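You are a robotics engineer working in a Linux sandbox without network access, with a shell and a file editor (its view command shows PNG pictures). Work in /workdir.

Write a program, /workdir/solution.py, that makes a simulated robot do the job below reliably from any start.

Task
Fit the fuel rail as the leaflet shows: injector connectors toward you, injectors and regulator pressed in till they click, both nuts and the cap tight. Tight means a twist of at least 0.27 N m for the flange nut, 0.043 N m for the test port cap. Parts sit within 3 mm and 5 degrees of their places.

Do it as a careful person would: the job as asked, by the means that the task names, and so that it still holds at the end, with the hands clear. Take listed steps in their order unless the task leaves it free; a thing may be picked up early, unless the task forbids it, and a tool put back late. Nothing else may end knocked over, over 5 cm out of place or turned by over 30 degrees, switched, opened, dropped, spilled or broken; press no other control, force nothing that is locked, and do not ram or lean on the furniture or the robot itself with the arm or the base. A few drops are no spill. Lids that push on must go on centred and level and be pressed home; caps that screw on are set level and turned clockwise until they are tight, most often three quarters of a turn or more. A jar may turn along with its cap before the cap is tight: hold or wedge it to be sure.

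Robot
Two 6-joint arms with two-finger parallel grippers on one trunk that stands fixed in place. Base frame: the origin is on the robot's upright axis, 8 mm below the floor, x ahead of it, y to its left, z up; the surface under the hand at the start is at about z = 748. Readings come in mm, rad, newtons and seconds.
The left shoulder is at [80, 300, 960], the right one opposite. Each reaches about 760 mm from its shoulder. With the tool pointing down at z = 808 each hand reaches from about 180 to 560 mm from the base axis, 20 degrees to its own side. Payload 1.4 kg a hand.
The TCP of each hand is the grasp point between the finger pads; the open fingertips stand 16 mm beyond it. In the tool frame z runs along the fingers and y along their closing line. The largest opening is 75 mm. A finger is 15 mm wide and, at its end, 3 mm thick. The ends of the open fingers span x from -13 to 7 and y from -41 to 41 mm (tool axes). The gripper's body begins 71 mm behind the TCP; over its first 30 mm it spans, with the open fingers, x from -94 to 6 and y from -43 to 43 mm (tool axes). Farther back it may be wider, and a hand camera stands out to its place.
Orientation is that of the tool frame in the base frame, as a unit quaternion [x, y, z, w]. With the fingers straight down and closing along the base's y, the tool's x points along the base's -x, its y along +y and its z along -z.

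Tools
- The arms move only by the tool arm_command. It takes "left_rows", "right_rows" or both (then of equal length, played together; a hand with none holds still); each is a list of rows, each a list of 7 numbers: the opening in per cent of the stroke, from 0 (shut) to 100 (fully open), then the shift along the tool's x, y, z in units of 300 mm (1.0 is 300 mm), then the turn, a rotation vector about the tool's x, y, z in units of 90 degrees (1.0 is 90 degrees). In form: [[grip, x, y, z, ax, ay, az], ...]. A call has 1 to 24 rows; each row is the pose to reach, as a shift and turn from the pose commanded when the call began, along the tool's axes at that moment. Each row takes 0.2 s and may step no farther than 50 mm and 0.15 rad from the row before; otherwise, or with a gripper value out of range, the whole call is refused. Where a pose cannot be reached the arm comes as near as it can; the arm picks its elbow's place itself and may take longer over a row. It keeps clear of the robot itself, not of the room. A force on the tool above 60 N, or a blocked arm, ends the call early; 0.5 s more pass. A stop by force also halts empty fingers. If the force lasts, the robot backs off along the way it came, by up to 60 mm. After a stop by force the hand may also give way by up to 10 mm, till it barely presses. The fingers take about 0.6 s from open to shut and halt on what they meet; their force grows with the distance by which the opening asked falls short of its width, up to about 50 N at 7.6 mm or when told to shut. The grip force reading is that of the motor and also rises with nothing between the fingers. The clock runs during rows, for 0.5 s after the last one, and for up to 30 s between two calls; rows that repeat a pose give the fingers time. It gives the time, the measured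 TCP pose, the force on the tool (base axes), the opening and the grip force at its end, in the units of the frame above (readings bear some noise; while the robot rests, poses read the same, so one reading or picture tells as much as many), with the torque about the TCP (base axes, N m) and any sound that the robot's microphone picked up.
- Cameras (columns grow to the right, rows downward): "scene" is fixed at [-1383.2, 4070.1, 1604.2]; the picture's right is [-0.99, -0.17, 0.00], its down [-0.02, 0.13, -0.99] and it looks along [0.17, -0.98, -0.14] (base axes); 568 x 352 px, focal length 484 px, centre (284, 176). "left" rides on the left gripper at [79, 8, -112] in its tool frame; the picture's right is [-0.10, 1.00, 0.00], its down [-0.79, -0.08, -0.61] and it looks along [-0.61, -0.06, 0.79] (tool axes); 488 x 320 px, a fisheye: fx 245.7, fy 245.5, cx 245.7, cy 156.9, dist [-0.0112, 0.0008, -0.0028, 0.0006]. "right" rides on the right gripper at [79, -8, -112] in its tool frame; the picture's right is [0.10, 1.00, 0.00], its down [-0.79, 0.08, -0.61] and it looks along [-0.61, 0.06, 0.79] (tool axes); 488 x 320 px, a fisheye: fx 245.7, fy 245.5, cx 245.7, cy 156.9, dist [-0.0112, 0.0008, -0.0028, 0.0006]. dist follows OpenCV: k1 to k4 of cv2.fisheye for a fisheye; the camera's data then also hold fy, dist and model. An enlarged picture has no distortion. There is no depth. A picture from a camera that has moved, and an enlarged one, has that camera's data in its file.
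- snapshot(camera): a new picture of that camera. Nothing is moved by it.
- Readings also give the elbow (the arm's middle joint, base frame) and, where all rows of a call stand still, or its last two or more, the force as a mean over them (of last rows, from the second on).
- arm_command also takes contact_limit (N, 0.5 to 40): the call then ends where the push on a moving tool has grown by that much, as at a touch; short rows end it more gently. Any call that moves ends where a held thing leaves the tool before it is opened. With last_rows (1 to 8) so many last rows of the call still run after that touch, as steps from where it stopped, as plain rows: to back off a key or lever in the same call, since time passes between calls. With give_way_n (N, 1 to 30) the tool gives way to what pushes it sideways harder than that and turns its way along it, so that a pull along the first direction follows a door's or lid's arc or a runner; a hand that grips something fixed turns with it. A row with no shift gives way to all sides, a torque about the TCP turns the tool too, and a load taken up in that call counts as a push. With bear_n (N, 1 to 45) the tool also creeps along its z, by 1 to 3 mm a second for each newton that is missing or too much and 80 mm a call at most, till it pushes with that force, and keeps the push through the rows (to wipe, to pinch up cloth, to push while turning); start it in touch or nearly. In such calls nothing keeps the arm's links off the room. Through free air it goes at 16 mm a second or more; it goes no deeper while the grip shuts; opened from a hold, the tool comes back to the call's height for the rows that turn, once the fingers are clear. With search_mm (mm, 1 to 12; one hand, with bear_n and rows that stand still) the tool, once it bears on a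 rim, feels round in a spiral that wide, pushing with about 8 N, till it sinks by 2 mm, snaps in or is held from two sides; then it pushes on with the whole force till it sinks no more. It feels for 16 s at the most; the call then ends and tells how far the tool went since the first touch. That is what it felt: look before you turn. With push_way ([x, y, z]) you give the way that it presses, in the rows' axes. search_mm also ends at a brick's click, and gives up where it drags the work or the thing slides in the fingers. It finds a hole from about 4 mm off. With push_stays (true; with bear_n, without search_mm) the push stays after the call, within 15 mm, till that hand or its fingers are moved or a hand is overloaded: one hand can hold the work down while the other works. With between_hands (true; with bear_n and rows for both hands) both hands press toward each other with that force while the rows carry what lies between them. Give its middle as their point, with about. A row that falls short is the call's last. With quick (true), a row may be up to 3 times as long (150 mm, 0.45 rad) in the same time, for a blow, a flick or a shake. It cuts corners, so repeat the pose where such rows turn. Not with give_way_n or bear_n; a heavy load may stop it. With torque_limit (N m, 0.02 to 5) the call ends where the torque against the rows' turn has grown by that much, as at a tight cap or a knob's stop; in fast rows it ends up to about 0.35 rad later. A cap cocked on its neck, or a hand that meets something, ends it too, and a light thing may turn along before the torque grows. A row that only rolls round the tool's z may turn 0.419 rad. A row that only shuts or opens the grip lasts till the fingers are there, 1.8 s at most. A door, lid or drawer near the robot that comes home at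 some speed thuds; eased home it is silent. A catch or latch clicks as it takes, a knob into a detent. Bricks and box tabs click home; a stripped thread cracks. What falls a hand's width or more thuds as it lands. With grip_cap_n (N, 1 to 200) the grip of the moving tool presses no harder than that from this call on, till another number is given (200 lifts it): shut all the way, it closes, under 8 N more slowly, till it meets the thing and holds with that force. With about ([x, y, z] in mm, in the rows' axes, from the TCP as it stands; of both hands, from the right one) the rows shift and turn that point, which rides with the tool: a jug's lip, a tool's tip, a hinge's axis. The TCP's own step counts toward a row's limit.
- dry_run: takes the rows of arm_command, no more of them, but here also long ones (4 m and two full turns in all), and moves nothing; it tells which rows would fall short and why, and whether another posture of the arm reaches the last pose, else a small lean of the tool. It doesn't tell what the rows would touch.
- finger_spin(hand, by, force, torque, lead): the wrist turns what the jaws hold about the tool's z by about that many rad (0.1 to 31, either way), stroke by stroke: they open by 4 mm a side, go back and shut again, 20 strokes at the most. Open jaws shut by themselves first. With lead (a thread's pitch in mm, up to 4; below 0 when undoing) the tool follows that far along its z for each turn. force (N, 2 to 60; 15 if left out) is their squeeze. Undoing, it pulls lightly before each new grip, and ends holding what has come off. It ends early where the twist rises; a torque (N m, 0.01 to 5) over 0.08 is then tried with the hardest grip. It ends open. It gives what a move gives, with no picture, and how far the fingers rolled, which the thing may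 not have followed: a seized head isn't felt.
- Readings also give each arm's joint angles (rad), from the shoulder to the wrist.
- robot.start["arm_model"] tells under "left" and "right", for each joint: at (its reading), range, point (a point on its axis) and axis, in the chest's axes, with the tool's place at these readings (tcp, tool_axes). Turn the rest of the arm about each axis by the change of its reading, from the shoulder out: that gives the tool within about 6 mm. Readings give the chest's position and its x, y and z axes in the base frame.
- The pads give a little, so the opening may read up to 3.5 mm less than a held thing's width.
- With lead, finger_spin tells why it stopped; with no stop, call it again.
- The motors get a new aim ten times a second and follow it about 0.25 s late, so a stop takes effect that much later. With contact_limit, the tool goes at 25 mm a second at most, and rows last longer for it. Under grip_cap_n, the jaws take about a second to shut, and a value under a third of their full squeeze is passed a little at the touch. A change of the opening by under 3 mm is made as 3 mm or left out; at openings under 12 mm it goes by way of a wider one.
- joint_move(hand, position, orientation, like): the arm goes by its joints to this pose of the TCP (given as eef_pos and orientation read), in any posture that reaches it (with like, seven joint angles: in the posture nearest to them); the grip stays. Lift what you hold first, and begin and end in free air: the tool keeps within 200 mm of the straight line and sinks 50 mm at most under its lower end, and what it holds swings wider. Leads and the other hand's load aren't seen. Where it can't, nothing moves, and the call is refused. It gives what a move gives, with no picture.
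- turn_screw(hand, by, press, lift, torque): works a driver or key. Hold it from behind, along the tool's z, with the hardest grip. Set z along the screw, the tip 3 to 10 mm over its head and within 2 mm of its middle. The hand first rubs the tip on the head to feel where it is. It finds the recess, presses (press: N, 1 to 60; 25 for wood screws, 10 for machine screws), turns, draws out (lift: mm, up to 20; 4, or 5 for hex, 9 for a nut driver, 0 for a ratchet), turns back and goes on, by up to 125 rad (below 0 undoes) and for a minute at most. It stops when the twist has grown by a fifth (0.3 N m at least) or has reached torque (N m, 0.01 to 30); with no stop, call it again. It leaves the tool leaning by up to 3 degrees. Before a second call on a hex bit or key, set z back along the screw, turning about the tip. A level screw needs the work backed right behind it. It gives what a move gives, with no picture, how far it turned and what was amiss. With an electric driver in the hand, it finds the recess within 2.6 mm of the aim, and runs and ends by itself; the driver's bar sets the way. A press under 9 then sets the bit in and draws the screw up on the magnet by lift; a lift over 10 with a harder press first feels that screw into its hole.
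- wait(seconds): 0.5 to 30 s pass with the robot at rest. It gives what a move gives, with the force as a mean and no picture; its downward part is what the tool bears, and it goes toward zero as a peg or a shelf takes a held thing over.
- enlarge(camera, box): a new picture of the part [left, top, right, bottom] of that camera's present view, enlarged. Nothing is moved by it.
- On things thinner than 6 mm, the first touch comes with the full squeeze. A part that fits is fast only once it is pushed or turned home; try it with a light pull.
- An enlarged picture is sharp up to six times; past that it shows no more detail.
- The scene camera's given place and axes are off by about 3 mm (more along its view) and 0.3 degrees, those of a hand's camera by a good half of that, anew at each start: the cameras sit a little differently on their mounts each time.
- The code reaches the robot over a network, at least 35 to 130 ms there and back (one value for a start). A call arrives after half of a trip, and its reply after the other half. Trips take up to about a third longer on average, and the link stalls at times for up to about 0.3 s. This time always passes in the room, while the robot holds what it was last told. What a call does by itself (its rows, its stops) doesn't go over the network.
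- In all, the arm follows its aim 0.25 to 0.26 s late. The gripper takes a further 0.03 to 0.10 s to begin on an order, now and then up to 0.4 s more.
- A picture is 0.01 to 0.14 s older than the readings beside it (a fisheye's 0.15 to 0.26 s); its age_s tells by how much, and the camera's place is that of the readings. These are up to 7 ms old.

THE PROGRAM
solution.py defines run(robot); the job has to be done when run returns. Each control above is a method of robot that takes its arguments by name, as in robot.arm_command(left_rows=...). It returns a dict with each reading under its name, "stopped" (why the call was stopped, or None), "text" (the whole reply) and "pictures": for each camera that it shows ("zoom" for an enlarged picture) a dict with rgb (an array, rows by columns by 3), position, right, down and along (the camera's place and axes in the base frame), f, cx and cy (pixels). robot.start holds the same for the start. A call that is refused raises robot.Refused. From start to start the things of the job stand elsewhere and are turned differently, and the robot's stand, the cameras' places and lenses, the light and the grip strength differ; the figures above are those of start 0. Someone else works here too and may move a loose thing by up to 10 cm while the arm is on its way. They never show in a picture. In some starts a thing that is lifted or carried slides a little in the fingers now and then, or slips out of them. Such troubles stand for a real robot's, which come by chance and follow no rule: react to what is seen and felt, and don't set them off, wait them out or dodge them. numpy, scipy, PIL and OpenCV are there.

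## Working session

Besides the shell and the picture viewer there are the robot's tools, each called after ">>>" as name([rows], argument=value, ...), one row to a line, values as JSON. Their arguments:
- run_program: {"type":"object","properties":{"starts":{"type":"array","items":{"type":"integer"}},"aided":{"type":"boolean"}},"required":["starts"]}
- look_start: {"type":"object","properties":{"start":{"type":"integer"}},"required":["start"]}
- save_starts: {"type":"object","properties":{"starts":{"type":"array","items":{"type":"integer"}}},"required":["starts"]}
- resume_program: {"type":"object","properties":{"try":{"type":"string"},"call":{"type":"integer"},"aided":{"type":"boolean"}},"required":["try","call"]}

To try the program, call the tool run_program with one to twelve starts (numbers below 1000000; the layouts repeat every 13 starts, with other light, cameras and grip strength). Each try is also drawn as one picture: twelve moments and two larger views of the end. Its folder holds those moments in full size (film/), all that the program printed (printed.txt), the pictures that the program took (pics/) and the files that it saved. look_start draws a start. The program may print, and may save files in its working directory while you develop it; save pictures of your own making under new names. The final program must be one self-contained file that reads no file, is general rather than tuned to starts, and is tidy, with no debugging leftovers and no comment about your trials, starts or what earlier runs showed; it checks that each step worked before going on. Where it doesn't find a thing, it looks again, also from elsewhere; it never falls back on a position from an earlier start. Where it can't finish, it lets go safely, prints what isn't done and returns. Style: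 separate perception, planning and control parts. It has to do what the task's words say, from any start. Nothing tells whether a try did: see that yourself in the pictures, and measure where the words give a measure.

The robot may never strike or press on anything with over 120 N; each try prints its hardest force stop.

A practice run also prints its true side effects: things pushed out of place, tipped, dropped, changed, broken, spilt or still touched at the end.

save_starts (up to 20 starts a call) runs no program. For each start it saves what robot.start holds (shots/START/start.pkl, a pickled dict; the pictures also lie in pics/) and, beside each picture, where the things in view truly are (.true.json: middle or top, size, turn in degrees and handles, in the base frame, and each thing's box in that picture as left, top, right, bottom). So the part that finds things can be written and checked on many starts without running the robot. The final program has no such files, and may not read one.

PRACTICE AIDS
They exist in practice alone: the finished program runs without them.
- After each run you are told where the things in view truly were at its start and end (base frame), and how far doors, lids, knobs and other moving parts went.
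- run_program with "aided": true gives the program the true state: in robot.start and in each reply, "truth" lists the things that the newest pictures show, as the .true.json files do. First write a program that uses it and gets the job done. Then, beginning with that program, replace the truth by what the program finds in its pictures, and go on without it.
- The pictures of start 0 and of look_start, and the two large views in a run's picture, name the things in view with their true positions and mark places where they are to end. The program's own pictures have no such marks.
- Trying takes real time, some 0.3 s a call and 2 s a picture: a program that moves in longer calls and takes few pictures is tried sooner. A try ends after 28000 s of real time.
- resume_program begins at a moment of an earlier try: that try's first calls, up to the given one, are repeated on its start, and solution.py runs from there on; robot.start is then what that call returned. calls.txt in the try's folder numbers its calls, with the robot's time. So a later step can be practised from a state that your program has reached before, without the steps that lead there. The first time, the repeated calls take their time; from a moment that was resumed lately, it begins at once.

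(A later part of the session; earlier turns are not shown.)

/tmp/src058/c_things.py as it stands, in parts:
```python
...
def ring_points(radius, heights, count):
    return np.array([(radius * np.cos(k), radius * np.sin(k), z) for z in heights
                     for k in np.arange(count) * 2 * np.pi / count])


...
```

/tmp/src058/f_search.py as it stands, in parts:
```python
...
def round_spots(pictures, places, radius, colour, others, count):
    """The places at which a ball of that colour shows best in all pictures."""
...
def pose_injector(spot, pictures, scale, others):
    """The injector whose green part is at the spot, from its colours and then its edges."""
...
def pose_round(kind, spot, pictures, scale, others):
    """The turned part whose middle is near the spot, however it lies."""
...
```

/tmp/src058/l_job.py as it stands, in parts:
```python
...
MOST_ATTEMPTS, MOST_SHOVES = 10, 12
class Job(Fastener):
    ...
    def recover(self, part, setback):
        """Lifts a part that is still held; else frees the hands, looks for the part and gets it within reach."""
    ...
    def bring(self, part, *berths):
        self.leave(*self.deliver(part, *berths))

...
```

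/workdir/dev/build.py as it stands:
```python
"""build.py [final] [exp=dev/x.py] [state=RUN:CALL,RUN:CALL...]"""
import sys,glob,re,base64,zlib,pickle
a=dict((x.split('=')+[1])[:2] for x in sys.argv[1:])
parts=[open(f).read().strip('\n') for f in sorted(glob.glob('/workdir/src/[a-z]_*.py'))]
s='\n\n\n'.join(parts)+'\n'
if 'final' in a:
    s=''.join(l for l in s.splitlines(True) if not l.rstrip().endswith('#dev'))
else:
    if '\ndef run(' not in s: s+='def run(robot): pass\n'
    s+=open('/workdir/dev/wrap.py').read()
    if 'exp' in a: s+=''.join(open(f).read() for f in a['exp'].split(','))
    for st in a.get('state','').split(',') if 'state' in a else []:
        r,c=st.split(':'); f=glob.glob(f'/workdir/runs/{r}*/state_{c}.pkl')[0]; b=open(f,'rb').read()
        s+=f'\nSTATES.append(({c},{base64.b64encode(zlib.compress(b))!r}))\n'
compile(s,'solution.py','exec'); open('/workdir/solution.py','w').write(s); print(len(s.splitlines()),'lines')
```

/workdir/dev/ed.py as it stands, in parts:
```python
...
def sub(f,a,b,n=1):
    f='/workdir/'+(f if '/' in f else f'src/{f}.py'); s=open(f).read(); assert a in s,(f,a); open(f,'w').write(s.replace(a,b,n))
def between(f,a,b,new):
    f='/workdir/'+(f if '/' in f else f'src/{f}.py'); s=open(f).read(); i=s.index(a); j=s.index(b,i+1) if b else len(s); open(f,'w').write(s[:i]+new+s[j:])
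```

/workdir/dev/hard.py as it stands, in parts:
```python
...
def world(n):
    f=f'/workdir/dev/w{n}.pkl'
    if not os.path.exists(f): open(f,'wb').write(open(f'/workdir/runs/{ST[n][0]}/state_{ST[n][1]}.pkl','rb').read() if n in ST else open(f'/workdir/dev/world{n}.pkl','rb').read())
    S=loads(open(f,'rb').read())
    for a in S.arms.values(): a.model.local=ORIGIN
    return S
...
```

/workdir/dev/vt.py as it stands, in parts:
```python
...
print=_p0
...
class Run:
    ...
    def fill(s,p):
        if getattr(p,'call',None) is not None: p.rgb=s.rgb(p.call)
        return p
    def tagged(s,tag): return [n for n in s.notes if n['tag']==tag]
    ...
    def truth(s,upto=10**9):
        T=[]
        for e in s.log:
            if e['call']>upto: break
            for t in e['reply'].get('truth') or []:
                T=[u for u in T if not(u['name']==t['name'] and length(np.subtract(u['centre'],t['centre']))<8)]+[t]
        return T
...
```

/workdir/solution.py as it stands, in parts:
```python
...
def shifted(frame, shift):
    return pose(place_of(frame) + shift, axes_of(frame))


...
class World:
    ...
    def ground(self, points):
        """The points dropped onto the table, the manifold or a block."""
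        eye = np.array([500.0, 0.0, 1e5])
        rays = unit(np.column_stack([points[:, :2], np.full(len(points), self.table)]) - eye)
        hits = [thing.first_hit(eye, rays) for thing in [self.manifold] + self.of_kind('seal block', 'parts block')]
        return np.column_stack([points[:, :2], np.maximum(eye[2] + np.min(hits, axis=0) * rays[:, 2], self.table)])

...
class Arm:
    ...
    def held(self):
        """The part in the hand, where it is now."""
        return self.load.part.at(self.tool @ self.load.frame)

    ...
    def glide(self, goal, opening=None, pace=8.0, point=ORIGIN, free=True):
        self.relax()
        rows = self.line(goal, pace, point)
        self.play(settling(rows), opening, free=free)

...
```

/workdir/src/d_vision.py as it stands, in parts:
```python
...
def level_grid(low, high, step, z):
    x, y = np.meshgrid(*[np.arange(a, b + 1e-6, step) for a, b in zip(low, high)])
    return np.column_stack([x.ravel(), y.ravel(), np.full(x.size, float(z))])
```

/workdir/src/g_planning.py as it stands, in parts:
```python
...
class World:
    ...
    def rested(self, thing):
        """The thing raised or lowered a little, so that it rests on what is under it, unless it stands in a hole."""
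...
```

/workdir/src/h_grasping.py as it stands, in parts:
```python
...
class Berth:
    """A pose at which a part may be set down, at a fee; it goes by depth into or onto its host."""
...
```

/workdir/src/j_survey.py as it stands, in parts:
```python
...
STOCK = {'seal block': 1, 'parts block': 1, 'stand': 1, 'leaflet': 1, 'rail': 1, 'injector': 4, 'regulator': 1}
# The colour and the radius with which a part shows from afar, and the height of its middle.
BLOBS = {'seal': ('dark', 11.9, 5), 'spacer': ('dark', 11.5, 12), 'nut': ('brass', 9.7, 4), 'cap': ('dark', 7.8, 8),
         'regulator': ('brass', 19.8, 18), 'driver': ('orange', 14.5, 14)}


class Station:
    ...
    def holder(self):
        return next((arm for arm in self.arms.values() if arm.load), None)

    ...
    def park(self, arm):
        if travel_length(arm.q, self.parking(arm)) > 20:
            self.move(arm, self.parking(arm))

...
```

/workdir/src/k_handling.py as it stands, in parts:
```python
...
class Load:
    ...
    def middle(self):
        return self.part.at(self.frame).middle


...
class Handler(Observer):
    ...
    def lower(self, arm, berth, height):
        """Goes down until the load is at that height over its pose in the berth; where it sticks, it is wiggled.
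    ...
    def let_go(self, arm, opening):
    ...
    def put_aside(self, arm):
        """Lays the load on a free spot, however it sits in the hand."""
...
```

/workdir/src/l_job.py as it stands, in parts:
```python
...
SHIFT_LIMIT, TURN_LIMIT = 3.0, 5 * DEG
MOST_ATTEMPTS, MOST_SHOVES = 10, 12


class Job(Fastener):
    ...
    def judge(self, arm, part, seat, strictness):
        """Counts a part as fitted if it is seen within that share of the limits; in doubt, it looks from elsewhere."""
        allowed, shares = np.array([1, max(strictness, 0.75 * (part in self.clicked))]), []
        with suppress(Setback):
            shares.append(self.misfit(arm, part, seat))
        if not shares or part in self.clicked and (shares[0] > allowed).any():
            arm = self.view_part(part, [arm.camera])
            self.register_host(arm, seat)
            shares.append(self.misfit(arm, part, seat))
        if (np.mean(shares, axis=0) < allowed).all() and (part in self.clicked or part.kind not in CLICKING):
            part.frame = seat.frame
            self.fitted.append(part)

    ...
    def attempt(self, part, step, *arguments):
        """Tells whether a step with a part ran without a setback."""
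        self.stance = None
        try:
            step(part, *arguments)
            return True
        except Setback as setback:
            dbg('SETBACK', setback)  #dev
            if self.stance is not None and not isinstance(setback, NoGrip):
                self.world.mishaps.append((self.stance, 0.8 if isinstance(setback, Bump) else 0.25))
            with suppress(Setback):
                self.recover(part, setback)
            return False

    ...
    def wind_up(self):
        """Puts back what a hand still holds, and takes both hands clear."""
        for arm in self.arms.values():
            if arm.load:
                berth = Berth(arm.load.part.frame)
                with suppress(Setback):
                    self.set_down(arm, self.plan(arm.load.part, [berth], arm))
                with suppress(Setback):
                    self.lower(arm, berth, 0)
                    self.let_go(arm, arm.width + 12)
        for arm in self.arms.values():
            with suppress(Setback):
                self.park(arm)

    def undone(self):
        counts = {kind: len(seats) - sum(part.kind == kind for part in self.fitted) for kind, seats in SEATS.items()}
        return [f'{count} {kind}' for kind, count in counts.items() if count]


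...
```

```bash
cd /workdir && sed -n 130,290p src/f_search.py; sed -n 272,322p src/k_handling.py
```

```text
        places += [picture.eye + rays * (table + z - picture.eye[2]) / rays[:, 2:] for z in range(8, 130, 3)]
    places = np.vstack(places + [np.zeros((0, 3))])
    places = places[((places[:, :2] > TABLE_LOW) & (places[:, :2] < TABLE_HIGH)).all(axis=1)]
    places = places[np.all([thing.distance(places) > 3 for thing in others], axis=0)]
    scores = tint_share(pictures, places, others, 'green')
    dbg('green', scores[summits(places, scores, 30, count)])  #dev
    return places[summits(places, scores - 0.2, 30, count)]


def round_spots(pictures, places, radius, colour, others, count):
    """The places at which a ball of that colour shows best in all pictures."""
    angles = np.arange(16) * np.pi / 8
    ring = np.column_stack([np.cos(angles), np.sin(angles)])
    pattern = np.column_stack([np.cos(2 * angles), np.sin(2 * angles)]) / len(ring)

    def outline(picture, pixels, distances):
        rim = pixels[:, None] + (radius * picture.focal[0] / distances)[:, None, None] * ring
        tint = picture.sample(picture.tint(colour), (rim + pixels[:, None]) / 2).mean(axis=1)
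        return tint * np.maximum(dot(picture.sample(picture.edge_field(1.5)[..., :2], rim), pattern), 0).sum(axis=1)

    places = places[np.all([thing.distance(places + 0.6 * radius * Z) > 0.7 * radius for thing in others], axis=0)]
    scores = seen_share(pictures, places, others, outline)
    dbg('round', scores[summits(places, scores, 1.5 * radius, count)])  #dev
    return places[summits(places, scores, 1.5 * radius, count)]


def attitudes(tilts_deg, turns, rolls=1):
    """Rotations that tip a thing by the tilts toward evenly spaced sides, rolled about its own axis."""
    return np.array([rot(2, 2 * np.pi * turn / count) @ rot(1, tilt) @ rot(2, 2 * np.pi * roll / rolls)
                     for tilt in np.array(tilts_deg) * DEG for count in [max(1, round(turns * np.sin(tilt)))]
                     for turn in range(count) for roll in range(rolls)])


def likeness(fit, pictures, others):
    """The match of a fit's edges, lessened where the pictures lack the thing's colour."""
    if fit.thing.kind not in COLOURS:
        return fit.match
    colour, points = COLOURS[fit.thing.kind]
    points = fit.thing.point(points)
    tints = np.concatenate([picture.sample(picture.tint(colour), picture.project(points))[picture.sees(points, others)]
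                            for picture in pictures])
    return fit.match * min(1, (tints.sum() + 1) / (0.7 * len(tints) + 1))


def settle(starts, pictures, others, merit=likeness):
    """The best of the edge fits from several starts, with its merit."""
    per_mm = np.mean([picture.focal[0] / length(starts[0].place - picture.eye) for picture in pictures])
    others = [thing for thing in others if any(in_the_way(thing, picture.eye, starts[0].middle) for picture in pictures)]

    def ranked(things, blurs=(3, 2, 1.5, 1, 0.6, 0.4, 0.3)):
        fits = [fit_edges(thing, pictures, spread_at(spread(4, 12), thing.place - thing.middle), others,
                          np.maximum(per_mm * np.array(blurs), 0.8), slack=2.5) for thing in things]
        return sorted(((fit, merit(fit, pictures, others) * min(1, fit.count / 50)) for fit in fits), key=lambda pair: -pair[1])

    best = ranked([fit.thing for fit, _ in ranked(starts, (3, 2, 1.5))[:4]])[0][0].thing
    steps = np.random.default_rng(0).normal(size=(6, 6)) * [2, 2, 2, 0.15, 0.15, 0.15]
    return ranked([best] + [best.at(shifted(turned_about(best.frame, best.middle, rotation(step[3:])), step[:3]))
                            for step in steps])[0]


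def green_pixels(picture, spot, others):
    """Some of the green pixels round a spot that belong to none of the others."""
    pixels = 4 * np.argwhere(picture.tint('green')[::4, ::4] > 0.7)[:, ::-1]
    pixels = pixels[length(np.cross(picture.rays(pixels), spot - picture.eye)) < 35]
    for thing in others:
        if thing.kind == 'injector':
            pixels = pixels[length(np.cross(picture.rays(pixels), thing.point(INJECTOR_CORE[2]) - picture.eye)) > 22]
    return pixels[::len(pixels) // 40 + 1]


def pose_injector(spot, pictures, scale, others):
    """The injector whose green part is at the spot, from its colours and then its edges."""
    depths = [picture.depth(others) for picture in pictures]
    greens = [green_pixels(picture, spot, others) for picture in pictures]
    floor = others[0].place[2]

    def colours(frames):
        spine = placed(frames, ring_points(0, range(3, 78, 6), 1) * scale)
        gaps = np.minimum(others[0].distance(spine.reshape(-1, 3), 5).reshape(len(frames), -1), spine[..., 2] - floor)
        total = np.minimum(gaps - 2, 0).sum(axis=-1) / 20
        for picture, green in zip(pictures, greens):
            pixels = picture.project(placed(frames, INJECTOR_CORE * scale))
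            misses = length(pixels[:, None] - green[:, None]).min(axis=-1) * length(spot - picture.eye) / picture.focal[0]
            total -= np.clip((misses / scale - 12) / 5, 0, 1).sum(axis=-1) / (len(green) + 1) / len(pictures)
        for colour, points, weight in (('green', INJECTOR_GREEN, 0.6), ('red', INJECTOR_RED, 0.3),
                                       ('dark', INJECTOR_DARK, 0.3)):
            points = placed(frames, points * scale)
            for picture, depth in zip(pictures, depths):
                pixels = picture.project(points)
                hidden = ~picture.inside(pixels) | (picture.sample(depth, pixels / 4) < length(points - picture.eye) - 2)
                hidden |= (colour != 'green') & (picture.sample(picture.tint('green'), pixels) > 0.5)
                tint = np.where(hidden, 0.4, picture.sample(picture.tint(colour), pixels))
                total += weight * tint.mean(axis=-1) / len(pictures)
        return total

    def unlike(frames, scores, apart, count):
        marks = (axes_of(frames) @ [[0, -0.7], [0, 0], [1, 0]]).reshape(-1, 6)
        return frames[summits(marks, scores + 9, apart, count)]

    middle = pose(-INJECTOR_GREEN.mean(axis=0) * scale)
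    frames = pose(spot, attitudes(np.arange(0, 181, 15), 24, 12))
    frames = unlike(frames, colours(frames @ middle), 0.5, 70)
    random = np.random.default_rng(0)
    for size in (1.5, 1.2, 1, 0.8, 0.6, 0.4, 0.3):
        steps = random.normal(size=(40 * len(frames), 6)) * size * [2.5, 2.5, 2.5, 0.1, 0.1, 0.1]
        steps[:len(frames)] = 0
        trials = nudged(np.tile(frames, (40, 1, 1)), steps)
        scores = colours(trials @ middle).reshape(40, -1)
        frames = trials.reshape(40, -1, 4, 4)[scores.argmax(axis=0), np.arange(len(frames))]
    starts = [make('injector', frame @ middle, scale) for frame in unlike(frames, scores.max(axis=0), 0.4, 12)]
    return settle(starts, pictures, others, lambda fit, *_: (2 * fit.match + colours(fit.thing.frame[None])[0]) / 3)


def pose_round(kind, spot, pictures, scale, others):
    """The turned part whose middle is near the spot, however it lies."""
    ticks = np.arange(-6, 7, 3.0)
    shifts = np.stack(np.meshgrid(ticks, ticks, ticks), axis=-1).reshape(-1, 3)
    tilts = {'regulator': (0, 55, 75, 90, 105, 125, 180), 'seal': (0, 90), 'spacer': (0, 90)}.get(kind, (0, 90, 180))
    starts = []
    for axes in attitudes(tilts, 20):
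        guess = make(kind, pose(spot, axes) @ pose(-SHAPES[kind].middle * scale), scale)
        scores = sweep(guess, pictures, guess.place + shifts, 2, tile=1e4, samples=40)
        starts.append((scores.max(), guess.at(shifted(guess.frame, shifts[scores.argmax()]))))
    starts.sort(key=lambda start: -start[0])
    return settle([start for _, start in starts[:6]], pictures, others)


def pose_part(kind, spot, pictures, scale, others):
    """The best fit of a part of that kind near the spot, with its merit."""
    if kind == 'injector':
        return pose_injector(spot, pictures, scale, others)
    return pose_round(kind, spot, pictures, scale, others)


def measure(thing, pictures, focus, doubt, others, restarts=0, trust=0.1):
    """Fits a thing to close pictures, also from some restarts at random poses.

    doubt is the covariance of its pose at the point focus; trust is what the pictures count
    against it, given that the errors of neighbouring edges go together.
    """
    per_mm = np.mean([picture.focal[0] / length(focus - picture.eye) for picture in pictures])
    others = [other for other in others if any(in_the_way(other, picture.eye, focus, 110) for picture in pictures)]
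    span = 2.5 * np.sqrt(np.diag(doubt)[:3].max())
    doubt = spread_at(doubt, thing.place - focus)
    blurs = np.maximum(per_mm * np.array([2.0, 1.4, 1.0, 0.7, 0.45, 0.3, 0.2, 0.15]), 1)
    yaws = np.array((0, 20, -20) if thing.kind == 'nut' and doubt[5, 5] > (10 * DEG) ** 2 else (0,)) * DEG
    steps = np.random.default_rng(0).multivariate_normal(np.zeros(6), doubt, restarts // 2)
    starts = []
    for frame in [*(thing.frame @ pose(axes=rot(2, yaws))), *(nudged(thing.frame, step) for step in (*steps, *-steps))]:
        slid = [thing.at(frame)]
        for picture in (pictures[0], pictures[-1])[:len(pictures)]:
            slid += slide_onto_edges(slid[len(slid) > 1], picture, span, others, keep=1 if restarts else 3)
        starts += slid[-1:] if restarts else slid
    slack = [0.001 if length(picture.eye - pictures[0].eye) < 5 else 0.15 for picture in pictures]
    fits = [fit_edges(start, pictures, doubt * np.sqrt(trust), others, blurs[0 if restarts else 2:6], thing.frame, slack)
            for start in starts]
    fits = [fit_edges(fit.thing, pictures, doubt * trust, others, blurs[5:], thing.frame, slack) for fit in fits]
    strays = [difference(fit.thing.frame, thing.frame) for fit in fits]
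    merits = [fit.match * min(1, fit.count / 40) - 0.008 * stray @ np.linalg.solve(doubt, stray)
              for fit, stray in zip(fits, strays)]
    return fits[int(np.argmax(merits))]
            if Router(self.world, arm.model, self.bystanders(arm), hand_balls(arm.width)).gaps(rows).min() < 1:
                return False
            arm.play(settling(rows), free=False)
            dbg('  twisted', len(rows), difference(arm.held.frame, berth.frame) * U6)  #dev
        return True

    def lift(self, arm, hop, goals):
        """Lifts the load; returns the hop, or another one if the part has shifted in the fingers."""
        arm.glide(shifted(arm.tool, 24 * Z), pace=5)
        self.check_load(arm, [arm.look(self.outline(arm.held))], 1.5, 3, 5)
        strayed = difference(inverse(arm.load.frame), hop.held_grip)
        if hop.put_grip is None or length(strayed[:3]) > 4 or length(strayed[3:]) > 8 * DEG:
            return self.plan(arm.load.part, goals, arm)
        return hop

    def deliver(self, part, *goals):
        """Moves a part, by as many hops as it takes, until it is held in the mouth of one of the berths."""
        for _ in range(10):
            arm = self.holder()
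            hop = self.plan(part, goals, arm)
            if arm:
                self.set_down(arm, hop)
            elif not (arm := self.grasp(part, hop)):
                continue
            elif part in self.clicked or not (part.kind in CLICKING and hop.berth.holds(part) and self.twist(arm, hop.berth)):
                hop = self.lift(arm, hop, goals)
                self.clicked.discard(part)
                self.set_down(arm, hop)
            if hop.berth in goals:
                return arm, hop
            self.leave(arm, hop)
        raise Setback(f'the {part.kind} cannot be taken as its place needs it')

    def leave(self, arm, hop):
        """Lowers the load into the hop's berth and lets go of it."""
        part, berth = arm.load.part, hop.berth
        self.lower(arm, berth, -1.5)
        self.let_go(arm, hop.put_opening)
        if berth.host:
            part.frame = pose(place_of(berth.frame), axes_of(part.frame))
            self.review(arm, part, berth.host, spread((0.5, 0.5, 3), (2, 2, 8)))
        else:
            part.frame = self.world.rested(part).frame

    @staticmethod
    def aim(arm, goal, like=None):
        """The tool pose that has the load at the goal; a round part is turned about as in the like pose."""
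        if arm.load.part.kind in ROUND:
            held = axes_of((arm.intended_tool if like is None else like) @ arm.load.frame)
            goal = pose(place_of(goal), swing(held[:, 2], axis_of(goal)) @ held)
        return goal @ inverse(arm.load.frame)
```

```bash
cd /workdir && sed -n 95,129p src/f_search.py; cat dev/vt.py | head -80; cat dev/wrap.py; cat dev/x6.py; ls runs | tail -30; df -h /workdir | tail -1; free -m
```

```text
        views = best_views(pictures, start.point(start.shape.edges[::40, :3]), others, 6)
        if views:
            fit = fit_edges(start, views, upright_doubt(10, 3), others, blurs=(3, 2, 1, 0.8))
            parts = [fit_edges(part, views, upright_doubt(2, 20), blurs=(1.5, 0.8)).match for part in load_of(fit.thing)]
            found.append((min(1, fit.count / 200) * np.mean([fit.match] * (len(parts) + 1) + parts), fit.thing))
    dbg(kind, np.array([f[0] for f in found]))  #dev
    score, thing = max(found, key=lambda pair: pair[0], default=(0, None))
    return thing if score > least else None


def seen_share(pictures, places, others, evidence):
    """The mean of evidence(picture, pixels, distances) over the pictures that show each place."""
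    total, count = np.zeros(len(places)), np.zeros(len(places))
    for picture in pictures:
        distances = length(places - picture.eye)
        rows = np.flatnonzero(picture.shows(picture.project(places)) & (distances < 600))
        rows = rows[picture.sees(places[rows], others, hand=False)]
        weight = np.minimum(330 / distances[rows], 1) ** 2
        total[rows] += weight * evidence(picture, picture.project(places[rows]), distances[rows])
        count[rows] += weight
    return total / (count + 0.7)


def tint_share(pictures, places, others, colour):
    return seen_share(pictures, places, others, lambda picture, pixels, _: picture.sample(
        cv2.GaussianBlur(picture.tint(colour), (0, 0), 3), pixels))


def green_spots(pictures, table, others, count):
    """Places above the table that look green in all pictures, the clearest first."""
    places = []
    for picture in pictures:
        _, _, sizes, middles = cv2.connectedComponentsWithStats((picture.tint('green') > 0.5).astype(np.uint8))
        rays = picture.rays(middles[1:][sizes[1:, 4] > 5])
        rays = rays[rays[:, 2] < -0.2]
import pickle,glob,sys,os,time
for f in sorted(glob.glob('/workdir/src/[a-z]_*.py')): exec(compile(open(f).read(),f,'exec'))
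exec(open('/workdir/dev/mounts.py').read())
np.set_printoptions(precision=2,suppress=True,linewidth=170)
def loadlog(n): return pickle.load(open(glob.glob(f'/workdir/runs/{n}*/log.pkl')[0],'rb'))
def sheet(ims,cols,sc=1,labels=None,name='a',flip=False):
    out=[]
    for k,im in enumerate(ims):
        im=im[...,::-1] if im.ndim==3 else np.dstack([im]*3)
        if flip: im=im[::-1,::-1]
        im=cv2.resize(np.ascontiguousarray(im),None,fx=sc,fy=sc,interpolation=cv2.INTER_AREA if sc<1 else cv2.INTER_CUBIC)
        if labels is not None: cv2.putText(im,str(labels[k]),(3,14),0,.5,(0,255,255),1)
        out.append(im)
    H=max(i.shape[0] for i in out); W=max(i.shape[1] for i in out); rows=-(-len(out)//cols); M=np.zeros((rows*H,cols*W,3),np.uint8)
    for k,i in enumerate(out): M[k//cols*H:k//cols*H+i.shape[0],k%cols*W:k%cols*W+i.shape[1]]=i
    cv2.imwrite(f'/workdir/pics/{name}.png',M)
def readcam(d): return pose(d['position'],Rotation.from_matrix(np.stack([d['right'],d['down'],d['along']],1)).as_matrix())
def readtool(st,side): return pose(st[side+'_eef_pos'],Rotation.from_quat(st[side+'_orientation']).as_matrix())
def overlay(pic,things,others=(),sc=1.5,pitch=5,handmask=False):
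    im=cv2.resize(pic.rgb,None,fx=sc,fy=sc,interpolation=cv2.INTER_CUBIC)
    for t in things:
        tr=EdgeTrace(pic,t,[o for o in (*things,*others) if o is not t],pitch)
        for u,v in tr.pixels: cv2.circle(im,(int(((u+.5)*sc-.5)*16),int(((v+.5)*sc-.5)*16)),12,(255,0,0),-1,cv2.LINE_AA,4)
    if handmask:
        g=np.stack(np.meshgrid(np.arange(im.shape[1]),np.arange(im.shape[0])),-1).reshape(-1,2)
        m=np.isfinite(pic.hand.first_hit(pic.eye,pic.rays((g+.5)/sc-.5))).reshape(im.shape[:2]).astype(np.uint8)
        im[m!=cv2.erode(m,np.ones((2,2)))]=(0,255,0)
    return im

def run(robot): pass
_p0=print
exec(open('/workdir/dev/wrap.py').read())
print=_p0
def dbg(*a): print(*a)
def checkpoint(*a): pass
class Run:
    def __init__(s,n):
        s.dir=glob.glob(f'/workdir/runs/{n}'+('' if n.endswith('/') else '*'))[0]; s.log,N=pickle.load(open(s.dir+'/log.pkl','rb')); s.notes=[loads(b) for b in N]; s.by={e['call']:e for e in s.log}
    def rgb(s,call):
        F=sorted(glob.glob(s.dir+'/pics/*.png'),key=lambda f:int(os.path.basename(f).split('_')[0])); C=[e['call'] for e in s.log if e['name'] in('snapshot','enlarge')]
        return cv2.imread(F[C.index(call)-len(C)])[...,::-1].copy()
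    def fill(s,p):
        if getattr(p,'call',None) is not None: p.rgb=s.rgb(p.call)
        return p
    def tagged(s,tag): return [n for n in s.notes if n['tag']==tag]
    def state(s,c=None):
        C=sorted(int(re.findall(r'state_(\d+)',f)[0]) for f in glob.glob(s.dir+'/state_*'))
        return loads(open(f'{s.dir}/state_{C[-1] if c is None else c}.pkl','rb').read())
    def truth(s,upto=10**9):
        T=[]
        for e in s.log:
            if e['call']>upto: break
            for t in e['reply'].get('truth') or []:
                T=[u for u in T if not(u['name']==t['name'] and length(np.subtract(u['centre'],t['centre']))<8)]+[t]
        return T
def survey(n):
    R=Run(('020' if n<2 else '021')+f'_start{n}/'); S=R.state()
    P=[R.fill(p) for p in S.pictures()]
    return R,S,P
def crop(p,c,half=45,out=120):
    u=p.project(np.array(c,float)); h=half*p.focal[0]/length(c-p.eye)
    A=np.array([[out/2/h,0,out/2-u[0]*out/2/h],[0,out/2/h,out/2-u[1]*out/2/h]])
    return cv2.warpAffine(p.rgb,A,(out,out),flags=cv2.INTER_CUBIC)
NAMES={'injector seal':'seal','fuel rail':'rail','rail spacer':'spacer','green injector':'injector','flange nut':'nut','pressure regulator':'regulator','test port cap':'cap','injector block':'seal block','rail parts block':'parts block','leaflet':'leaflet','nut driver stand':'driver'}
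def allpics(R,S,upto=10**9):
    out=[]; last={}
    for e in R.log:
        if 'left_joint angles' in e['reply']: last=e['reply']
        if e['name']=='snapshot' and e['call']<=upto:
            arm=S.arms[e['kw']['camera']]; arm.column=None; arm._read(last); d=dict(e['reply']['pictures'][arm.side]); d['rgb']=R.rgb(e['call']); out.append(arm.blank_picture(d))
    return out


# ---- development wrapper ----
import pickle, io, time, traceback, base64, zlib
np.set_printoptions(precision=2, suppress=True, linewidth=170)
U6 = np.array([1, 1, 1, 57.3, 57.3, 57.3])
_print = print
LOG, NOTES, CALLS = [], [], [0]
def dbg(*a):
    with open('dbg.txt', 'a') as f: _print(f'[{CALLS[0]}]', *a, file=f)
def print(*a):
    dbg(*a); _print(*a)
def _slim(r):
    o = {k: v for k, v in r.items() if k not in ('pictures',)}
    if r.get('pictures'): o['pictures'] = {k: {a: b for a, b in v.items() if a != 'rgb'} for k, v in r['pictures'].items()}
    return o
TRUE_NAMES={'seal':'injector seal','rail':'fuel rail','spacer':'rail spacer','injector':'green injector','nut':'flange nut','regulator':'pressure regulator','cap':'test port cap','driver':'nut driver'}
def truly(robot, kind, near, world=None):
    T = [t for t in robot.truth or [] if t['name'] == TRUE_NAMES[kind]]
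    if not T: return None
    t = min(T, key=lambda t: length(np.subtract(t['centre'], near))); off = ORIGIN; yaw = 0
    if world and robot.manifold:
        M = world.manifold; yaw = heading(axis_of(M.frame, 0)) / DEG
        off = np.r_[robot.manifold['centre'][:2], robot.manifold['foot_top_z'][0]] - M.point((32.55, 0, 0))
    return '%s true-believed %s yaw %.0f tilt %s' % (kind, np.subtract(t['centre'], near) - off, t['yaw'] - yaw, t['tilt'])
def desc(part,hops):
    o=[]; f=part.frame
    for h in hops:
        if h.put_grip is None: return "snatch-only"
        a,b=f@h.take_grip,h.berth.frame@h.put_grip; f=h.berth.frame
        ti=lambda T:'%d/%d'%(angle_between(axis_of(T),-Z)/DEG,np.arcsin(abs(T[2,1]))/DEG)
        o.append(f"{h.side[0].upper()}"+(f"w{h.width/part.scale:.0f}@%d,%d"%tuple(carry(h.take_grip,PAD_TIP)[[0,2]]/part.scale) if part.kind in('injector','regulator') else '')+f"({ti(a)}>{ti(b)})"+('' if h is hops[-1] else 'boss' if h.berth.fee<0 else ('up' if f[2,2]>.9 else 'ly')+'%d,%d'%tuple(f[:2,3])))
    return ' '.join(o)
class Recorder:
    def __init__(s, robot):
        s.robot, s.start, s.Refused, s.truth = robot, robot.start, robot.Refused, robot.start.get('truth')
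        s.manifold = None
        LOG.append(dict(call=CALLS[0], name='start', reply=_slim(robot.start)))
    def __getattr__(s, name):
        def call(**kw):
            t = time.time()
            r = getattr(s.robot, name)(**kw)
            CALLS[0] += 1
            if r.get('truth'): s.truth = r['truth']; s.manifold = ([t for t in s.truth if 'manifold' in t['name']] + [s.manifold])[0]
            for v in r.get('pictures', {}).values(): v['call'] = CALLS[0]
            LOG.append(dict(call=CALLS[0], name=name, kw=kw, reply=_slim(r), wall=time.time() - t))
            x = [l for l in r['text'].split('\n') if l and not re.match(r'(t:|left_|right_|chest|left joints|right joints|stops so far)', l)]
            if name not in ('snapshot', 'enlarge') and (x or r.get('stopped')): dbg('TEXT', r.get('stopped'), x)
            return r
        return call
class _P(pickle.Pickler):
    def persistent_id(s, o):
        if isinstance(o, Recorder) or type(o).__name__ == 'Recorder': return 'robot'
        if isinstance(o, type) and globals().get(o.__name__) is o: return 'c:' + o.__name__
        if isinstance(o, Shape):
            for k, v in SHAPES.items():
                if v is o: return 's:' + k
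        if isinstance(o, np.ndarray) and o.dtype == np.uint8 and o.size > 20000: return 'z:%d,%d' % o.shape[:2]
class _U(pickle.Unpickler):
    robot = None
    def persistent_load(s, k):
        if k == 'robot': return s.robot
        if k[0] == 'z': return np.zeros((*map(int, k[2:].split(',')), 3), np.uint8)
        return globals()[k[2:]] if k[0] == 'c' else SHAPES[k[2:]]
def dumps(o):
    b = io.BytesIO(); _P(b).dump(o); return b.getvalue()
def loads(b, robot=None):
    u = _U(io.BytesIO(b)); u.robot = robot; return u.load()
def note(tag, **kw):
    NOTES.append(dumps(dict(tag=tag, call=CALLS[0], **kw)))
def checkpoint(job, label=''):
    open(f'state_{CALLS[0]}.pkl', 'wb').write(dumps(job)); dbg('CHECKPOINT', CALLS[0], label, 'cpu %.0f' % time.process_time())
_pic_init = Picture.__init__
def _pic(s, data, camera, hand):
    _pic_init(s, data, camera, hand); s.call = data.get('call')
Picture.__init__ = _pic
Picture.__getstate__ = lambda s: {k: ({} if k in ('_smooth', '_fields') else v) for k, v in s.__dict__.items() if k != 'unhidden'}
STATES = []
def upgrade(S):
    S.__class__ = Job; W = S.world
    for k, v in dict(clicked=set(), slips=Counter(), setbacks=Counter(), fitted=[], presses=Counter(), stance=None).items(): S.__dict__.setdefault(k, v)
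    W.__dict__.setdefault('mishaps', [])
    for a in S.arms.values(): a.__dict__.setdefault('leaning', False)
    if not W.of_kind('stand'):
        for d in W.of_kind('driver'):
            W.things.remove(d); t = make('stand', d.frame @ pose(axes=rot(2, np.pi / 2)), d.scale); W.things += [t, *load_of(t)]
    for a in S.arms.values(): a.model.__dict__.setdefault('local', ORIGIN)
    W.stake_out()
_run = run
def run(robot):
    t = time.time()
    def misfit(st):
        job = loads(zlib.decompress(base64.b64decode(st[1]))); d = 0
        for k, a in job.arms.items():
            if k + '_eef_pos' in robot.start: q = a.q.copy(); a._read(robot.start); d += np.abs(a.q - q).sum()
            if k in robot.start.get('pictures', {}): d += abs(robot.start['pictures'][k]['cx'] - a.lens['cx']) * ('dist' in robot.start['pictures'][k])
        return d
    STATE = min(STATES, key=misfit) if STATES else None
    if STATE: CALLS[0] = STATE[0]
    rec = Recorder(robot)
    try:
        if 'experiment' in globals(): experiment(rec, loads(zlib.decompress(base64.b64decode(STATE[1])), rec) if STATE else None)
        else: _run(rec)
    except Exception:
        dbg('\n'.join(l for l in traceback.format_exc().splitlines() if not set(l) <= set(' ~^'))[-900:]); _print('CRASH', traceback.format_exc().splitlines()[-1][:150])
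    dbg('wall %.0f cpu %.0f calls wall %.0f' % (time.time() - t, time.process_time(), sum(e.get('wall', 0) for e in LOG)))
    pickle.dump((LOG, NOTES), open('log.pkl', 'wb'))

def experiment(robot, S):
    def mark(label):
        a = min(S.arms.values(), key=lambda a: bool(a.load)); a.grip(a.asked); checkpoint(S, label)
    if S is None:
        S = Job(robot); S.look_round(); mark('surveyed')
    else: upgrade(S)
    if not S.fitted: S.lay_out(); mark('laid')
    for kind in KINDS:
        if not S.free_seats(kind): continue
        ok = S.fit_all(kind); mark(kind)
        if not ok: break
    S.wind_up(); print('UNDONE', S.undone())
    if S.fitted:
        a = S.view(S.world.manifold.point(LANDMARKS) + 90 * Z, (340, 420)); a.look(S.world.manifold.point(LANDMARKS) + 60 * Z, 30); S.park(a)
KINDS = list(SEATS)
056_start82
056_start83
056_start84
056_start85
056_start86
057_start83
058_start87
058_start88
058_start89
058_start90
058_start91
058_start92
058_start93
058_start94
058_start95
058_start96
058_start97
058_start98
059_start100
059_start101
059_start102
059_start103
059_start104
059_start105
059_start109
059_start87
059_start89
059_start94
059_start95
059_start99
/dev/vda        252G   11G   71G  13% /
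               total        used        free      shared  buff/cache   available
Mem:            3984         324        3669          13         228        3660
Swap:              0           0           0
```

```bash
cd /workdir && cat > /tmp/t1.py <<'EOF'
exec(open('/workdir/dev/vt.py').read())
def dbg(*a): pass
for n in ('059_start87','058_start97'):
    try: R=Run(n)
    except Exception as e: print(n,e); continue
    T=[t for t in R.truth(400) if t['name']=='pressure regulator']; print(n,[t['centre'] for t in T][:1])
    for N in R.tagged('inspect'):
        if N['kind']!='regulator': continue
        P=[R.fill(p) for p in N['pictures']]; spot=N['spot']; s=N['thing'].scale
        t=time.time()
        places=level_grid(spot[:2]-32,spot[:2]+33,4,spot[2])
        sp=round_spots(P,places,19.8*s,'brass',N['others'],2)
        fit,m=pose_round('regulator',sp[0],P,s,N['others']) if len(sp) else (None,0)
        print(N['call'],len(P),spot,'%.2f'%N['merit'],'->',sp[:1],'%.2f'%m,fit and fit.thing.middle,'%.0fs'%(time.time()-t))
EOF
OMP_NUM_THREADS=1 python3 /tmp/t1.py; grep -n "def level_grid" -A8 src/*.py; grep -n "def summits" -A12 src/*.py; grep -n "COLOURS" -B1 -A4 src/c_things.py src/f_search.py | head -40
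```

```text
059_start87 [[583.0, -163.0, 752.0]]
129 1 [ 568.86 -183.36  749.27] 0.30 -> [[ 576.86 -167.36  749.27]] 0.67 [ 584.03 -160.74  751.14] 1s
133 2 [ 568.86 -183.36  749.27] 0.00 -> [[ 580.86 -159.36  749.27]] 0.72 [ 582.54 -159.78  751.63] 1s
136 1 [355.11 288.98 739.21] 0.00 -> [[359.11 272.98 739.21]] 0.51 [361.5  288.43 742.95] 0s
139 2 [355.11 288.98 739.21] 0.00 -> [[367.11 272.98 739.21]] 0.54 [374.55 285.72 741.36] 1s
142 1 [ 415.83 -228.2   752.94] 0.00 -> [[ 431.83 -196.2   752.94]] 0.35 [ 438.02 -196.21  757.2 ] 0s
144 2 [ 415.83 -228.2   752.94] 0.00 -> [[ 395.83 -248.2   752.94]] 0.36 [ 410.01 -241.83  745.52] 1s
182 1 [355.11 288.98 739.21] 0.00 -> [[379.11 264.98 739.21]] 0.25 [384.44 268.18 743.61] 0s
184 2 [355.11 288.98 739.21] 0.00 -> [[383.11 264.98 739.21]] 0.41 [388.25 276.8  746.71] 1s
186 1 [ 569.46 -183.63  746.73] 0.27 -> [[ 581.46 -163.63  746.73]] 0.74 [ 583.41 -161.11  751.77] 0s
190 2 [ 569.46 -183.63  746.73] 0.00 -> [[ 577.46 -163.63  746.73]] 0.75 [ 582.52 -159.87  751.92] 1s
193 1 [367.14 -13.31 747.49] 0.00 -> [[367.14   6.69 747.49]] 0.48 [350.87   0.11 752.09] 1s
196 2 [367.14 -13.31 747.49] 0.36 -> [[367.14  10.69 747.49]] 0.31 [358.54  -6.38 753.61] 1s
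198 3 [367.14 -13.31 747.49] 0.00 -> [[371.14   2.69 747.49]] 0.27 [360.07 -11.18 755.08] 1s
225 1 [355.11 288.98 739.21] 0.00 -> [[327.11 280.98 739.21]] 0.29 [321.61 290.63 745.81] 0s
227 2 [355.11 288.98 739.21] 0.00 -> [[359.11 272.98 739.21]] 0.34 [357.8  284.4  746.43] 1s
229 1 [351.68  95.07 747.23] 0.00 -> [[355.68  91.07 747.23]] 0.36 [354.46 103.09 751.59] 0s
232 2 [351.68  95.07 747.23] 0.00 -> [[355.68  91.07 747.23]] 0.34 [338.89 105.34 736.84] 1s
234 1 [ 569.83 -182.99  755.03] 0.00 -> [[ 581.83 -178.99  755.03]] 0.38 [ 579.21 -176.89  746.04] 1s
237 2 [ 569.83 -182.99  755.03] 0.38 -> [[ 577.83 -162.99  755.03]] 0.75 [ 581.61 -161.84  751.5 ] 1s
242 3 [ 569.83 -182.99  755.03] 0.35 -> [[ 577.83 -162.99  755.03]] 0.76 [ 581.76 -160.76  751.32] 2s
244 4 [ 569.83 -182.99  755.03] 0.38 -> [[ 577.83 -162.99  755.03]] 0.76 [ 582.66 -159.96  751.67] 2s
304 1 [ 584.09 -160.05  749.59] 0.75 -> [[ 572.09 -172.05  749.59]] 0.75 [ 580.36 -162.05  750.8 ] 1s
308 2 [ 582.42 -161.25  750.82] 0.75 -> [[ 586.42 -161.25  750.82]] 0.75 [ 582.65 -161.82  751.44] 1s
058_start97 [[656.0, -152.0, 764.0]]
127 1 [ 640.04 -155.8   752.96] 0.73 -> [[ 652.04 -143.8   752.96]] 0.73 [ 652.27 -150.52  765.74] 0s
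132 2 [ 640.04 -155.8   752.96] 0.00 -> [[ 652.04 -147.8   752.96]] 0.75 [ 653.57 -148.63  765.18] 1s
134 1 [ 616.75 -285.27  759.4 ] 0.00 -> [[ 632.75 -285.27  759.4 ]] 0.25 [ 641.65 -293.14  746.35] 1s
137 2 [ 616.75 -285.27  759.4 ] 0.00 -> [[ 648.75 -285.27  759.4 ]] 0.31 [ 659.52 -292.23  763.01] 1s
141 1 [483.77 271.63 784.78] 0.00 -> [[455.77 279.63 784.78]] 0.29 [465.38 278.11 788.41] 0s
143 2 [483.77 271.63 784.78] 0.00 -> [[499.77 287.63 784.78]] 0.37 [500.13 293.82 790.6 ] 1s
176 1 [ 412.62 -281.57  768.39] 0.00 -> [[ 420.62 -285.57  768.39]] 0.39 [ 418.17 -279.96  760.72] 0s
179 2 [ 412.62 -281.57  768.39] 0.00 -> [[ 420.62 -285.57  768.39]] 0.39 [ 423.57 -279.99  753.42] 1s
181 1 [ 512.1  -292.94  773.65] 0.37 -> [[ 504.1  -264.94  773.65]] 0.31 [ 514.81 -264.97  777.79] 1s
184 2 [ 512.1  -292.94  773.65] 0.00 -> [[ 524.1  -264.94  773.65]] 0.34 [ 522.84 -248.02  794.03] 1s
187 1 [ 613.66 -282.31  763.64] 0.00 -> [[ 617.66 -286.31  763.64]] 0.38 [ 608.34 -299.23  762.26] 0s
190 2 [ 613.66 -282.31  763.64] 0.00 -> [[ 637.66 -290.31  763.64]] 0.27 [ 647.28 -292.46  766.54] 1s
215 1 [542.7  268.37 788.46] 0.26 -> [[562.7  272.37 788.46]] 0.22 [564.56 271.23 795.9 ] 0s
217 2 [542.7  268.37 788.46] 0.00 -> [[542.7  300.37 788.46]] 0.20 [536.61 292.52 797.66] 1s
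219 1 [484.18 272.89 779.56] 0.25 -> [[464.18 276.89 779.56]] 0.26 [470.75 277.25 783.83] 0s
222 2 [484.18 272.89 779.56] 0.00 -> [[472.18 288.89 779.56]] 0.24 [468.71 291.48 788.45] 1s
224 1 [ 412.62 -281.57  768.39] 0.33 -> [[ 420.62 -281.57  768.39]] 0.35 [ 413.94 -281.12  770.49] 0s
227 2 [ 412.62 -281.57  768.39] 0.00 -> [[ 424.62 -281.57  768.39]] 0.33 [ 421.91 -283.3   756.93] 1s
290 1 [ 651.43 -148.83  761.64] 0.82 -> [[ 651.43 -132.83  761.64]] 0.45 [ 640.98 -142.95  761.36] 0s
293 2 [ 651.43 -148.83  761.64] 0.80 -> [[ 655.43 -140.83  761.64]] 0.79 [ 653.36 -148.63  763.11] 1s
src/d_vision.py:281:def level_grid(low, high, step, z):
src/d_vision.py-282-    x, y = np.meshgrid(*[np.arange(a, b + 1e-6, step) for a, b in zip(low, high)])
src/d_vision.py-283-    return np.column_stack([x.ravel(), y.ravel(), np.full(x.size, float(z))])
src/d_vision.py:272:def summits(places, scores, apart, count):
src/d_vision.py-273-    """Indices of the best places that lie some way apart."""
src/d_vision.py-274-    chosen, scores = [], scores.copy()
src/d_vision.py-275-    while len(chosen) < count and scores.max(initial=0) > 0:
src/d_vision.py-276-        chosen.append(int(scores.argmax()))
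src/d_vision.py-277-        scores[length(places - places[chosen[-1]]) < apart] = 0
src/d_vision.py-278-    return chosen
src/d_vision.py-279-
src/d_vision.py-280-
src/d_vision.py-281-def level_grid(low, high, step, z):
src/d_vision.py-282-    x, y = np.meshgrid(*[np.arange(a, b + 1e-6, step) for a, b in zip(low, high)])
src/d_vision.py-283-    return np.column_stack([x.ravel(), y.ravel(), np.full(x.size, float(z))])
src/c_things.py-146-INJECTOR_CORE = np.array([(0, 0, 42), (0, 0, 52), (-12, 0, 48), (-22, 0, 48)], float)
src/c_things.py:147:COLOURS = {'seal': ('dark', ring_points(9.5, (5, 9), 8)), 'cap': ('dark', ring_points(4.5, (4, 9, 14), 5)),
src/c_things.py-148-           'nut': ('brass', ring_points(6, (2, 7), 6)), 'regulator': ('brass', ring_points(12, (22, 31, 40), 6))}
src/c_things.py-149-
src/c_things.py-150-
src/c_things.py-151-def rail_shape():
--
src/f_search.py-164-    """The match of a fit's edges, lessened where the pictures lack the thing's colour."""
src/f_search.py:165:    if fit.thing.kind not in COLOURS:
src/f_search.py-166-        return fit.match
src/f_search.py:167:    colour, points = COLOURS[fit.thing.kind]
src/f_search.py-168-    points = fit.thing.point(points)
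src/f_search.py-169-    tints = np.concatenate([picture.sample(picture.tint(colour), picture.project(points))[picture.sees(points, others)]
src/f_search.py-170-                            for picture in pictures])
src/f_search.py-171-    return fit.match * min(1, (tints.sum() + 1) / (0.7 * len(tints) + 1))
```

```bash
cd /workdir && cat > /tmp/e.py <<'EOF'
exec(open('/workdir/dev/ed.py').read())
B='''# The colour and the radius with which a part shows from afar, and the height of its middle.
BLOBS = {'seal': ('dark', 11.9, 5), 'spacer': ('dark', 11.5, 12), 'nut': ('brass', 9.7, 4), 'cap': ('dark', 7.8, 8),
         'regulator': ('brass', 19.8, 18), 'driver': ('orange', 14.5, 14)}
'''
sub('src/j_survey.py',B,'')
sub('src/c_things.py',"""'regulator': ('brass', ring_points(12, (22, 31, 40), 6))}
""","""'regulator': ('brass', ring_points(12, (22, 31, 40), 6))}
"""+B)
sub('src/f_search.py','''    """The best fit of a part of that kind near the spot, with its merit."""
    if kind == 'injector':
        return pose_injector(spot, pictures, scale, others)
    return pose_round(kind, spot, pictures, scale, others)
''','''    """The best fit of a part of that kind at the spot, or else a clear one a little aside, with its merit."""
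    if kind == 'injector':
        return pose_injector(spot, pictures, scale, others)
    found = pose_round(kind, spot, pictures, scale, others)
    if found[1] < 0.6:
        colour, radius, _ = BLOBS[kind]
        places = level_grid(spot[:2] - 32, spot[:2] + 32, 4, spot[2])
        for place in round_spots(pictures, places, radius * scale, colour, others, 1):
            if (aside := pose_round(kind, place, pictures, scale, others))[1] > 0.66:
                return aside
    return found
''')
sub('src/l_job.py','''        """Tells whether a step with a part ran without a setback."""
        self.stance = None
        try:
            step(part, *arguments)
            return True
        except Setback as setback:
            dbg('SETBACK', setback)  #dev
''','''        """Tells whether a step with a part ran without a setback."""
        self.stance = None
        try:
            step(part, *arguments)
            return True
        except TROUBLES as setback:
            dbg('SETBACK', setback, '' if isinstance(setback, Setback) else 'CRASH ' + traceback.format_exc()[-900:])  #dev
''')
sub('src/l_job.py','''            with suppress(Setback):
                self.recover(part, setback)''','''            with suppress(*TROUBLES):
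                self.recover(part, setback)''')
sub('src/l_job.py','''MOST_ATTEMPTS, MOST_SHOVES = 10, 12
''','''MOST_ATTEMPTS, MOST_SHOVES = 10, 12
TROUBLES = (Setback, ValueError)    # a fit to pictures that show too little ends in a ValueError
''')
sub('src/l_job.py','''    except Setback as setback:
        print('Stopped:', setback)''','''    except TROUBLES as setback:
        print('Stopped:', setback)''')
between('src/l_job.py','''        """Puts back what a hand still holds''','''    def undone''','''        """Lays down what a hand still holds, and takes both hands clear."""
        if arm := self.holder():
            berth = Berth(arm.load.part.frame)
            with suppress(*TROUBLES):
                self.bring(arm.load.part, berth)
        if arm := self.holder():
            with suppress(*TROUBLES):
                self.put_aside(arm)
        if arm := self.holder():
            with suppress(*TROUBLES):
                self.lower(arm, Berth(self.world.rested(arm.held).frame), 0)
            with suppress(*TROUBLES):
                self.let_go(arm, arm.width + 12)
        for arm in self.arms.values():
            with suppress(*TROUBLES):
                self.park(arm)

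''')
EOF
cat dev/ed.py; grep -n "def rested" -A22 src/g_planning.py;  grep -n "def ground" -A10 src/g_planning.py; grep -n "def unloading_stance" -A25 src/h_grasping.py
```

```text
import re
def sub(f,a,b,n=1):
    f='/workdir/'+(f if '/' in f else f'src/{f}.py'); s=open(f).read(); assert a in s,(f,a); open(f,'w').write(s.replace(a,b,n))
def between(f,a,b,new):
    f='/workdir/'+(f if '/' in f else f'src/{f}.py'); s=open(f).read(); i=s.index(a); j=s.index(b,i+1) if b else len(s); open(f,'w').write(s[:i]+new+s[j:])
57:    def rested(self, thing):
58-        """The thing raised or lowered a little, so that it rests on what is under it, unless it stands in a hole."""
59-        if thing.kind in ('injector', 'regulator', 'driver') and axis_of(thing.frame)[2] > 0.94:
60-            return thing
61-        points = thing.point(thing.shape.edges[thing.shape.edges[:, 8] == 0, :3])
62-        heights = points[:, 2] - self.ground(points)[:, 2]
63-        lowest = heights[heights > -9].min(initial=10)
64-        return thing.at(shifted(thing.frame, -lowest * (lowest < 10) * Z))
65-
66-    def has_space_for(self, thing):
67-        """Whether a thing can be where it seems to be, and isn't deep in another one."""
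68-        holes = [block.point(INJECTOR_HOLES) for block in self.of_kind('seal block')]
69-        holes += [block.point([REGULATOR_HOLE]) for block in self.of_kind('parts block')]
70-        holes += [stand.place for stand in self.of_kind('stand')] + [self.manifold.point(seats) for seats in SEATS.values()]
71-        housed = length((np.vstack(holes) - thing.place)[:, :2]).min() < 6
72-        parts = self.of_kind(thing.kind) if housed else self.of_kind(*SEATS)
73-        return (self.clearance(thing.balls(), parts if housed else self.solids()) > -9
74-                and all(part.distance(thing.middle[None])[0] > 3 for part in parts))
75-
76-    def wariness(self, tools):
77-        """A cost for tool poses like those in which something has gone wrong."""
78-        costs = np.zeros(tools.shape[:-2])
79-        for tool, cost in self.mishaps:
50:    def ground(self, points):
51-        """The points dropped onto the table, the manifold or a block."""
52-        eye = np.array([500.0, 0.0, 1e5])
53-        rays = unit(np.column_stack([points[:, :2], np.full(len(points), self.table)]) - eye)
54-        hits = [thing.first_hit(eye, rays) for thing in [self.manifold] + self.of_kind('seal block', 'parts block')]
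55-        return np.column_stack([points[:, :2], np.maximum(eye[2] + np.min(hits, axis=0) * rays[:, 2], self.table)])
56-
57-    def rested(self, thing):
58-        """The thing raised or lowered a little, so that it rests on what is under it, unless it stands in a hole."""
59-        if thing.kind in ('injector', 'regulator', 'driver') and axis_of(thing.frame)[2] > 0.94:
60-            return thing
415:def unloading_stance(world, model, part, frame, opening):
416-    """A tool pose that has a part, held at that frame, as low as can be over a free spot; None if there is none."""
417-    spots, held = flat_spots(world, part, 34), part.at(frame)
418-    balls = np.vstack([padded_hand(opening), held.balls()])
419-
420-    def stances(rows):
421-        tools = pose(axes=pointing(*rows.T[1:])) @ pose(-held.middle)
422-        heights = 2 - (placed(tools, balls) @ [0, 0, 1, -1]).min(axis=-1)
423-        return shifted(tools, spots[rows[:, 0].astype(int)] + np.outer(heights, Z)), heights
424-
425-    def merits(rows):
426-        tools, heights = stances(rows)
427-        q, margins = model.solve(np.stack([tools, shifted(tools, HOVER * Z), tools @ pose(-BACK_OFF * Z)]))
428-        fair = margins.min(axis=0) > JOINT_MARGIN
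429-        fair[fair] = world.clearance(arm_balls(model, q[:, fair], balls), world.without(part), 3).min(axis=0) > 1
430-        return 1000 * fair - heights
431-
432-    row, merit = evolve(merits, (0, -2, 0, -2), (len(spots) - 0.01, 2, 1.4, 2)) if len(spots) else (None, 0)
433-    return stances(row[None])[0][0] if merit > 0 else None
434-
435-
436-def ways_out(world, models, part, drift):
437-    """Straight shifts, with their merits, after which a hand can take a part, however it has turned on the way.
438-
439-    The part isn't one of the world's things; drift is the way that it has come, and shouldn't go back.
440-    """
```

```bash
cd /workdir && python3 - <<'EOF'
s=open('/tmp/e.py').read()
i=s.index("between('src/l_job.py'")
s=s[:i]+'''between('src/l_job.py','    def wind_up','    def undone',\'\'\'    def put_back(self, arm):
        self.bring(arm.load.part, Berth(arm.load.part.frame))

    def put_straight_down(self, arm):
        balls = arm.held.balls()
        gap = (balls[:, 2] - balls[:, 3] - self.world.ground(balls[:, :3])[:, 2]).min()
        with suppress(Setback):
            arm.glide(shifted(arm.tool, -max(gap, 0) * Z), pace=4, free=False)
        self.let_go(arm, arm.width + 12)

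    def wind_up(self):
        """Lays down what a hand still holds, in the best way that works, and takes both hands clear."""
        for way in (self.put_back, self.put_aside, self.put_straight_down):
            if arm := self.holder():
                with suppress(*TROUBLES):
                    way(arm)
        for arm in self.arms.values():
            with suppress(*TROUBLES):
                self.park(arm)

\'\'\')
'''
exec(s)
EOF
python3 dev/build.py exp=dev/x6.py && python3 -c "import ast;ast.parse(open('solution.py').read())" && git -C /workdir status 2>/dev/null | head -1
```

```text
3708 lines
```

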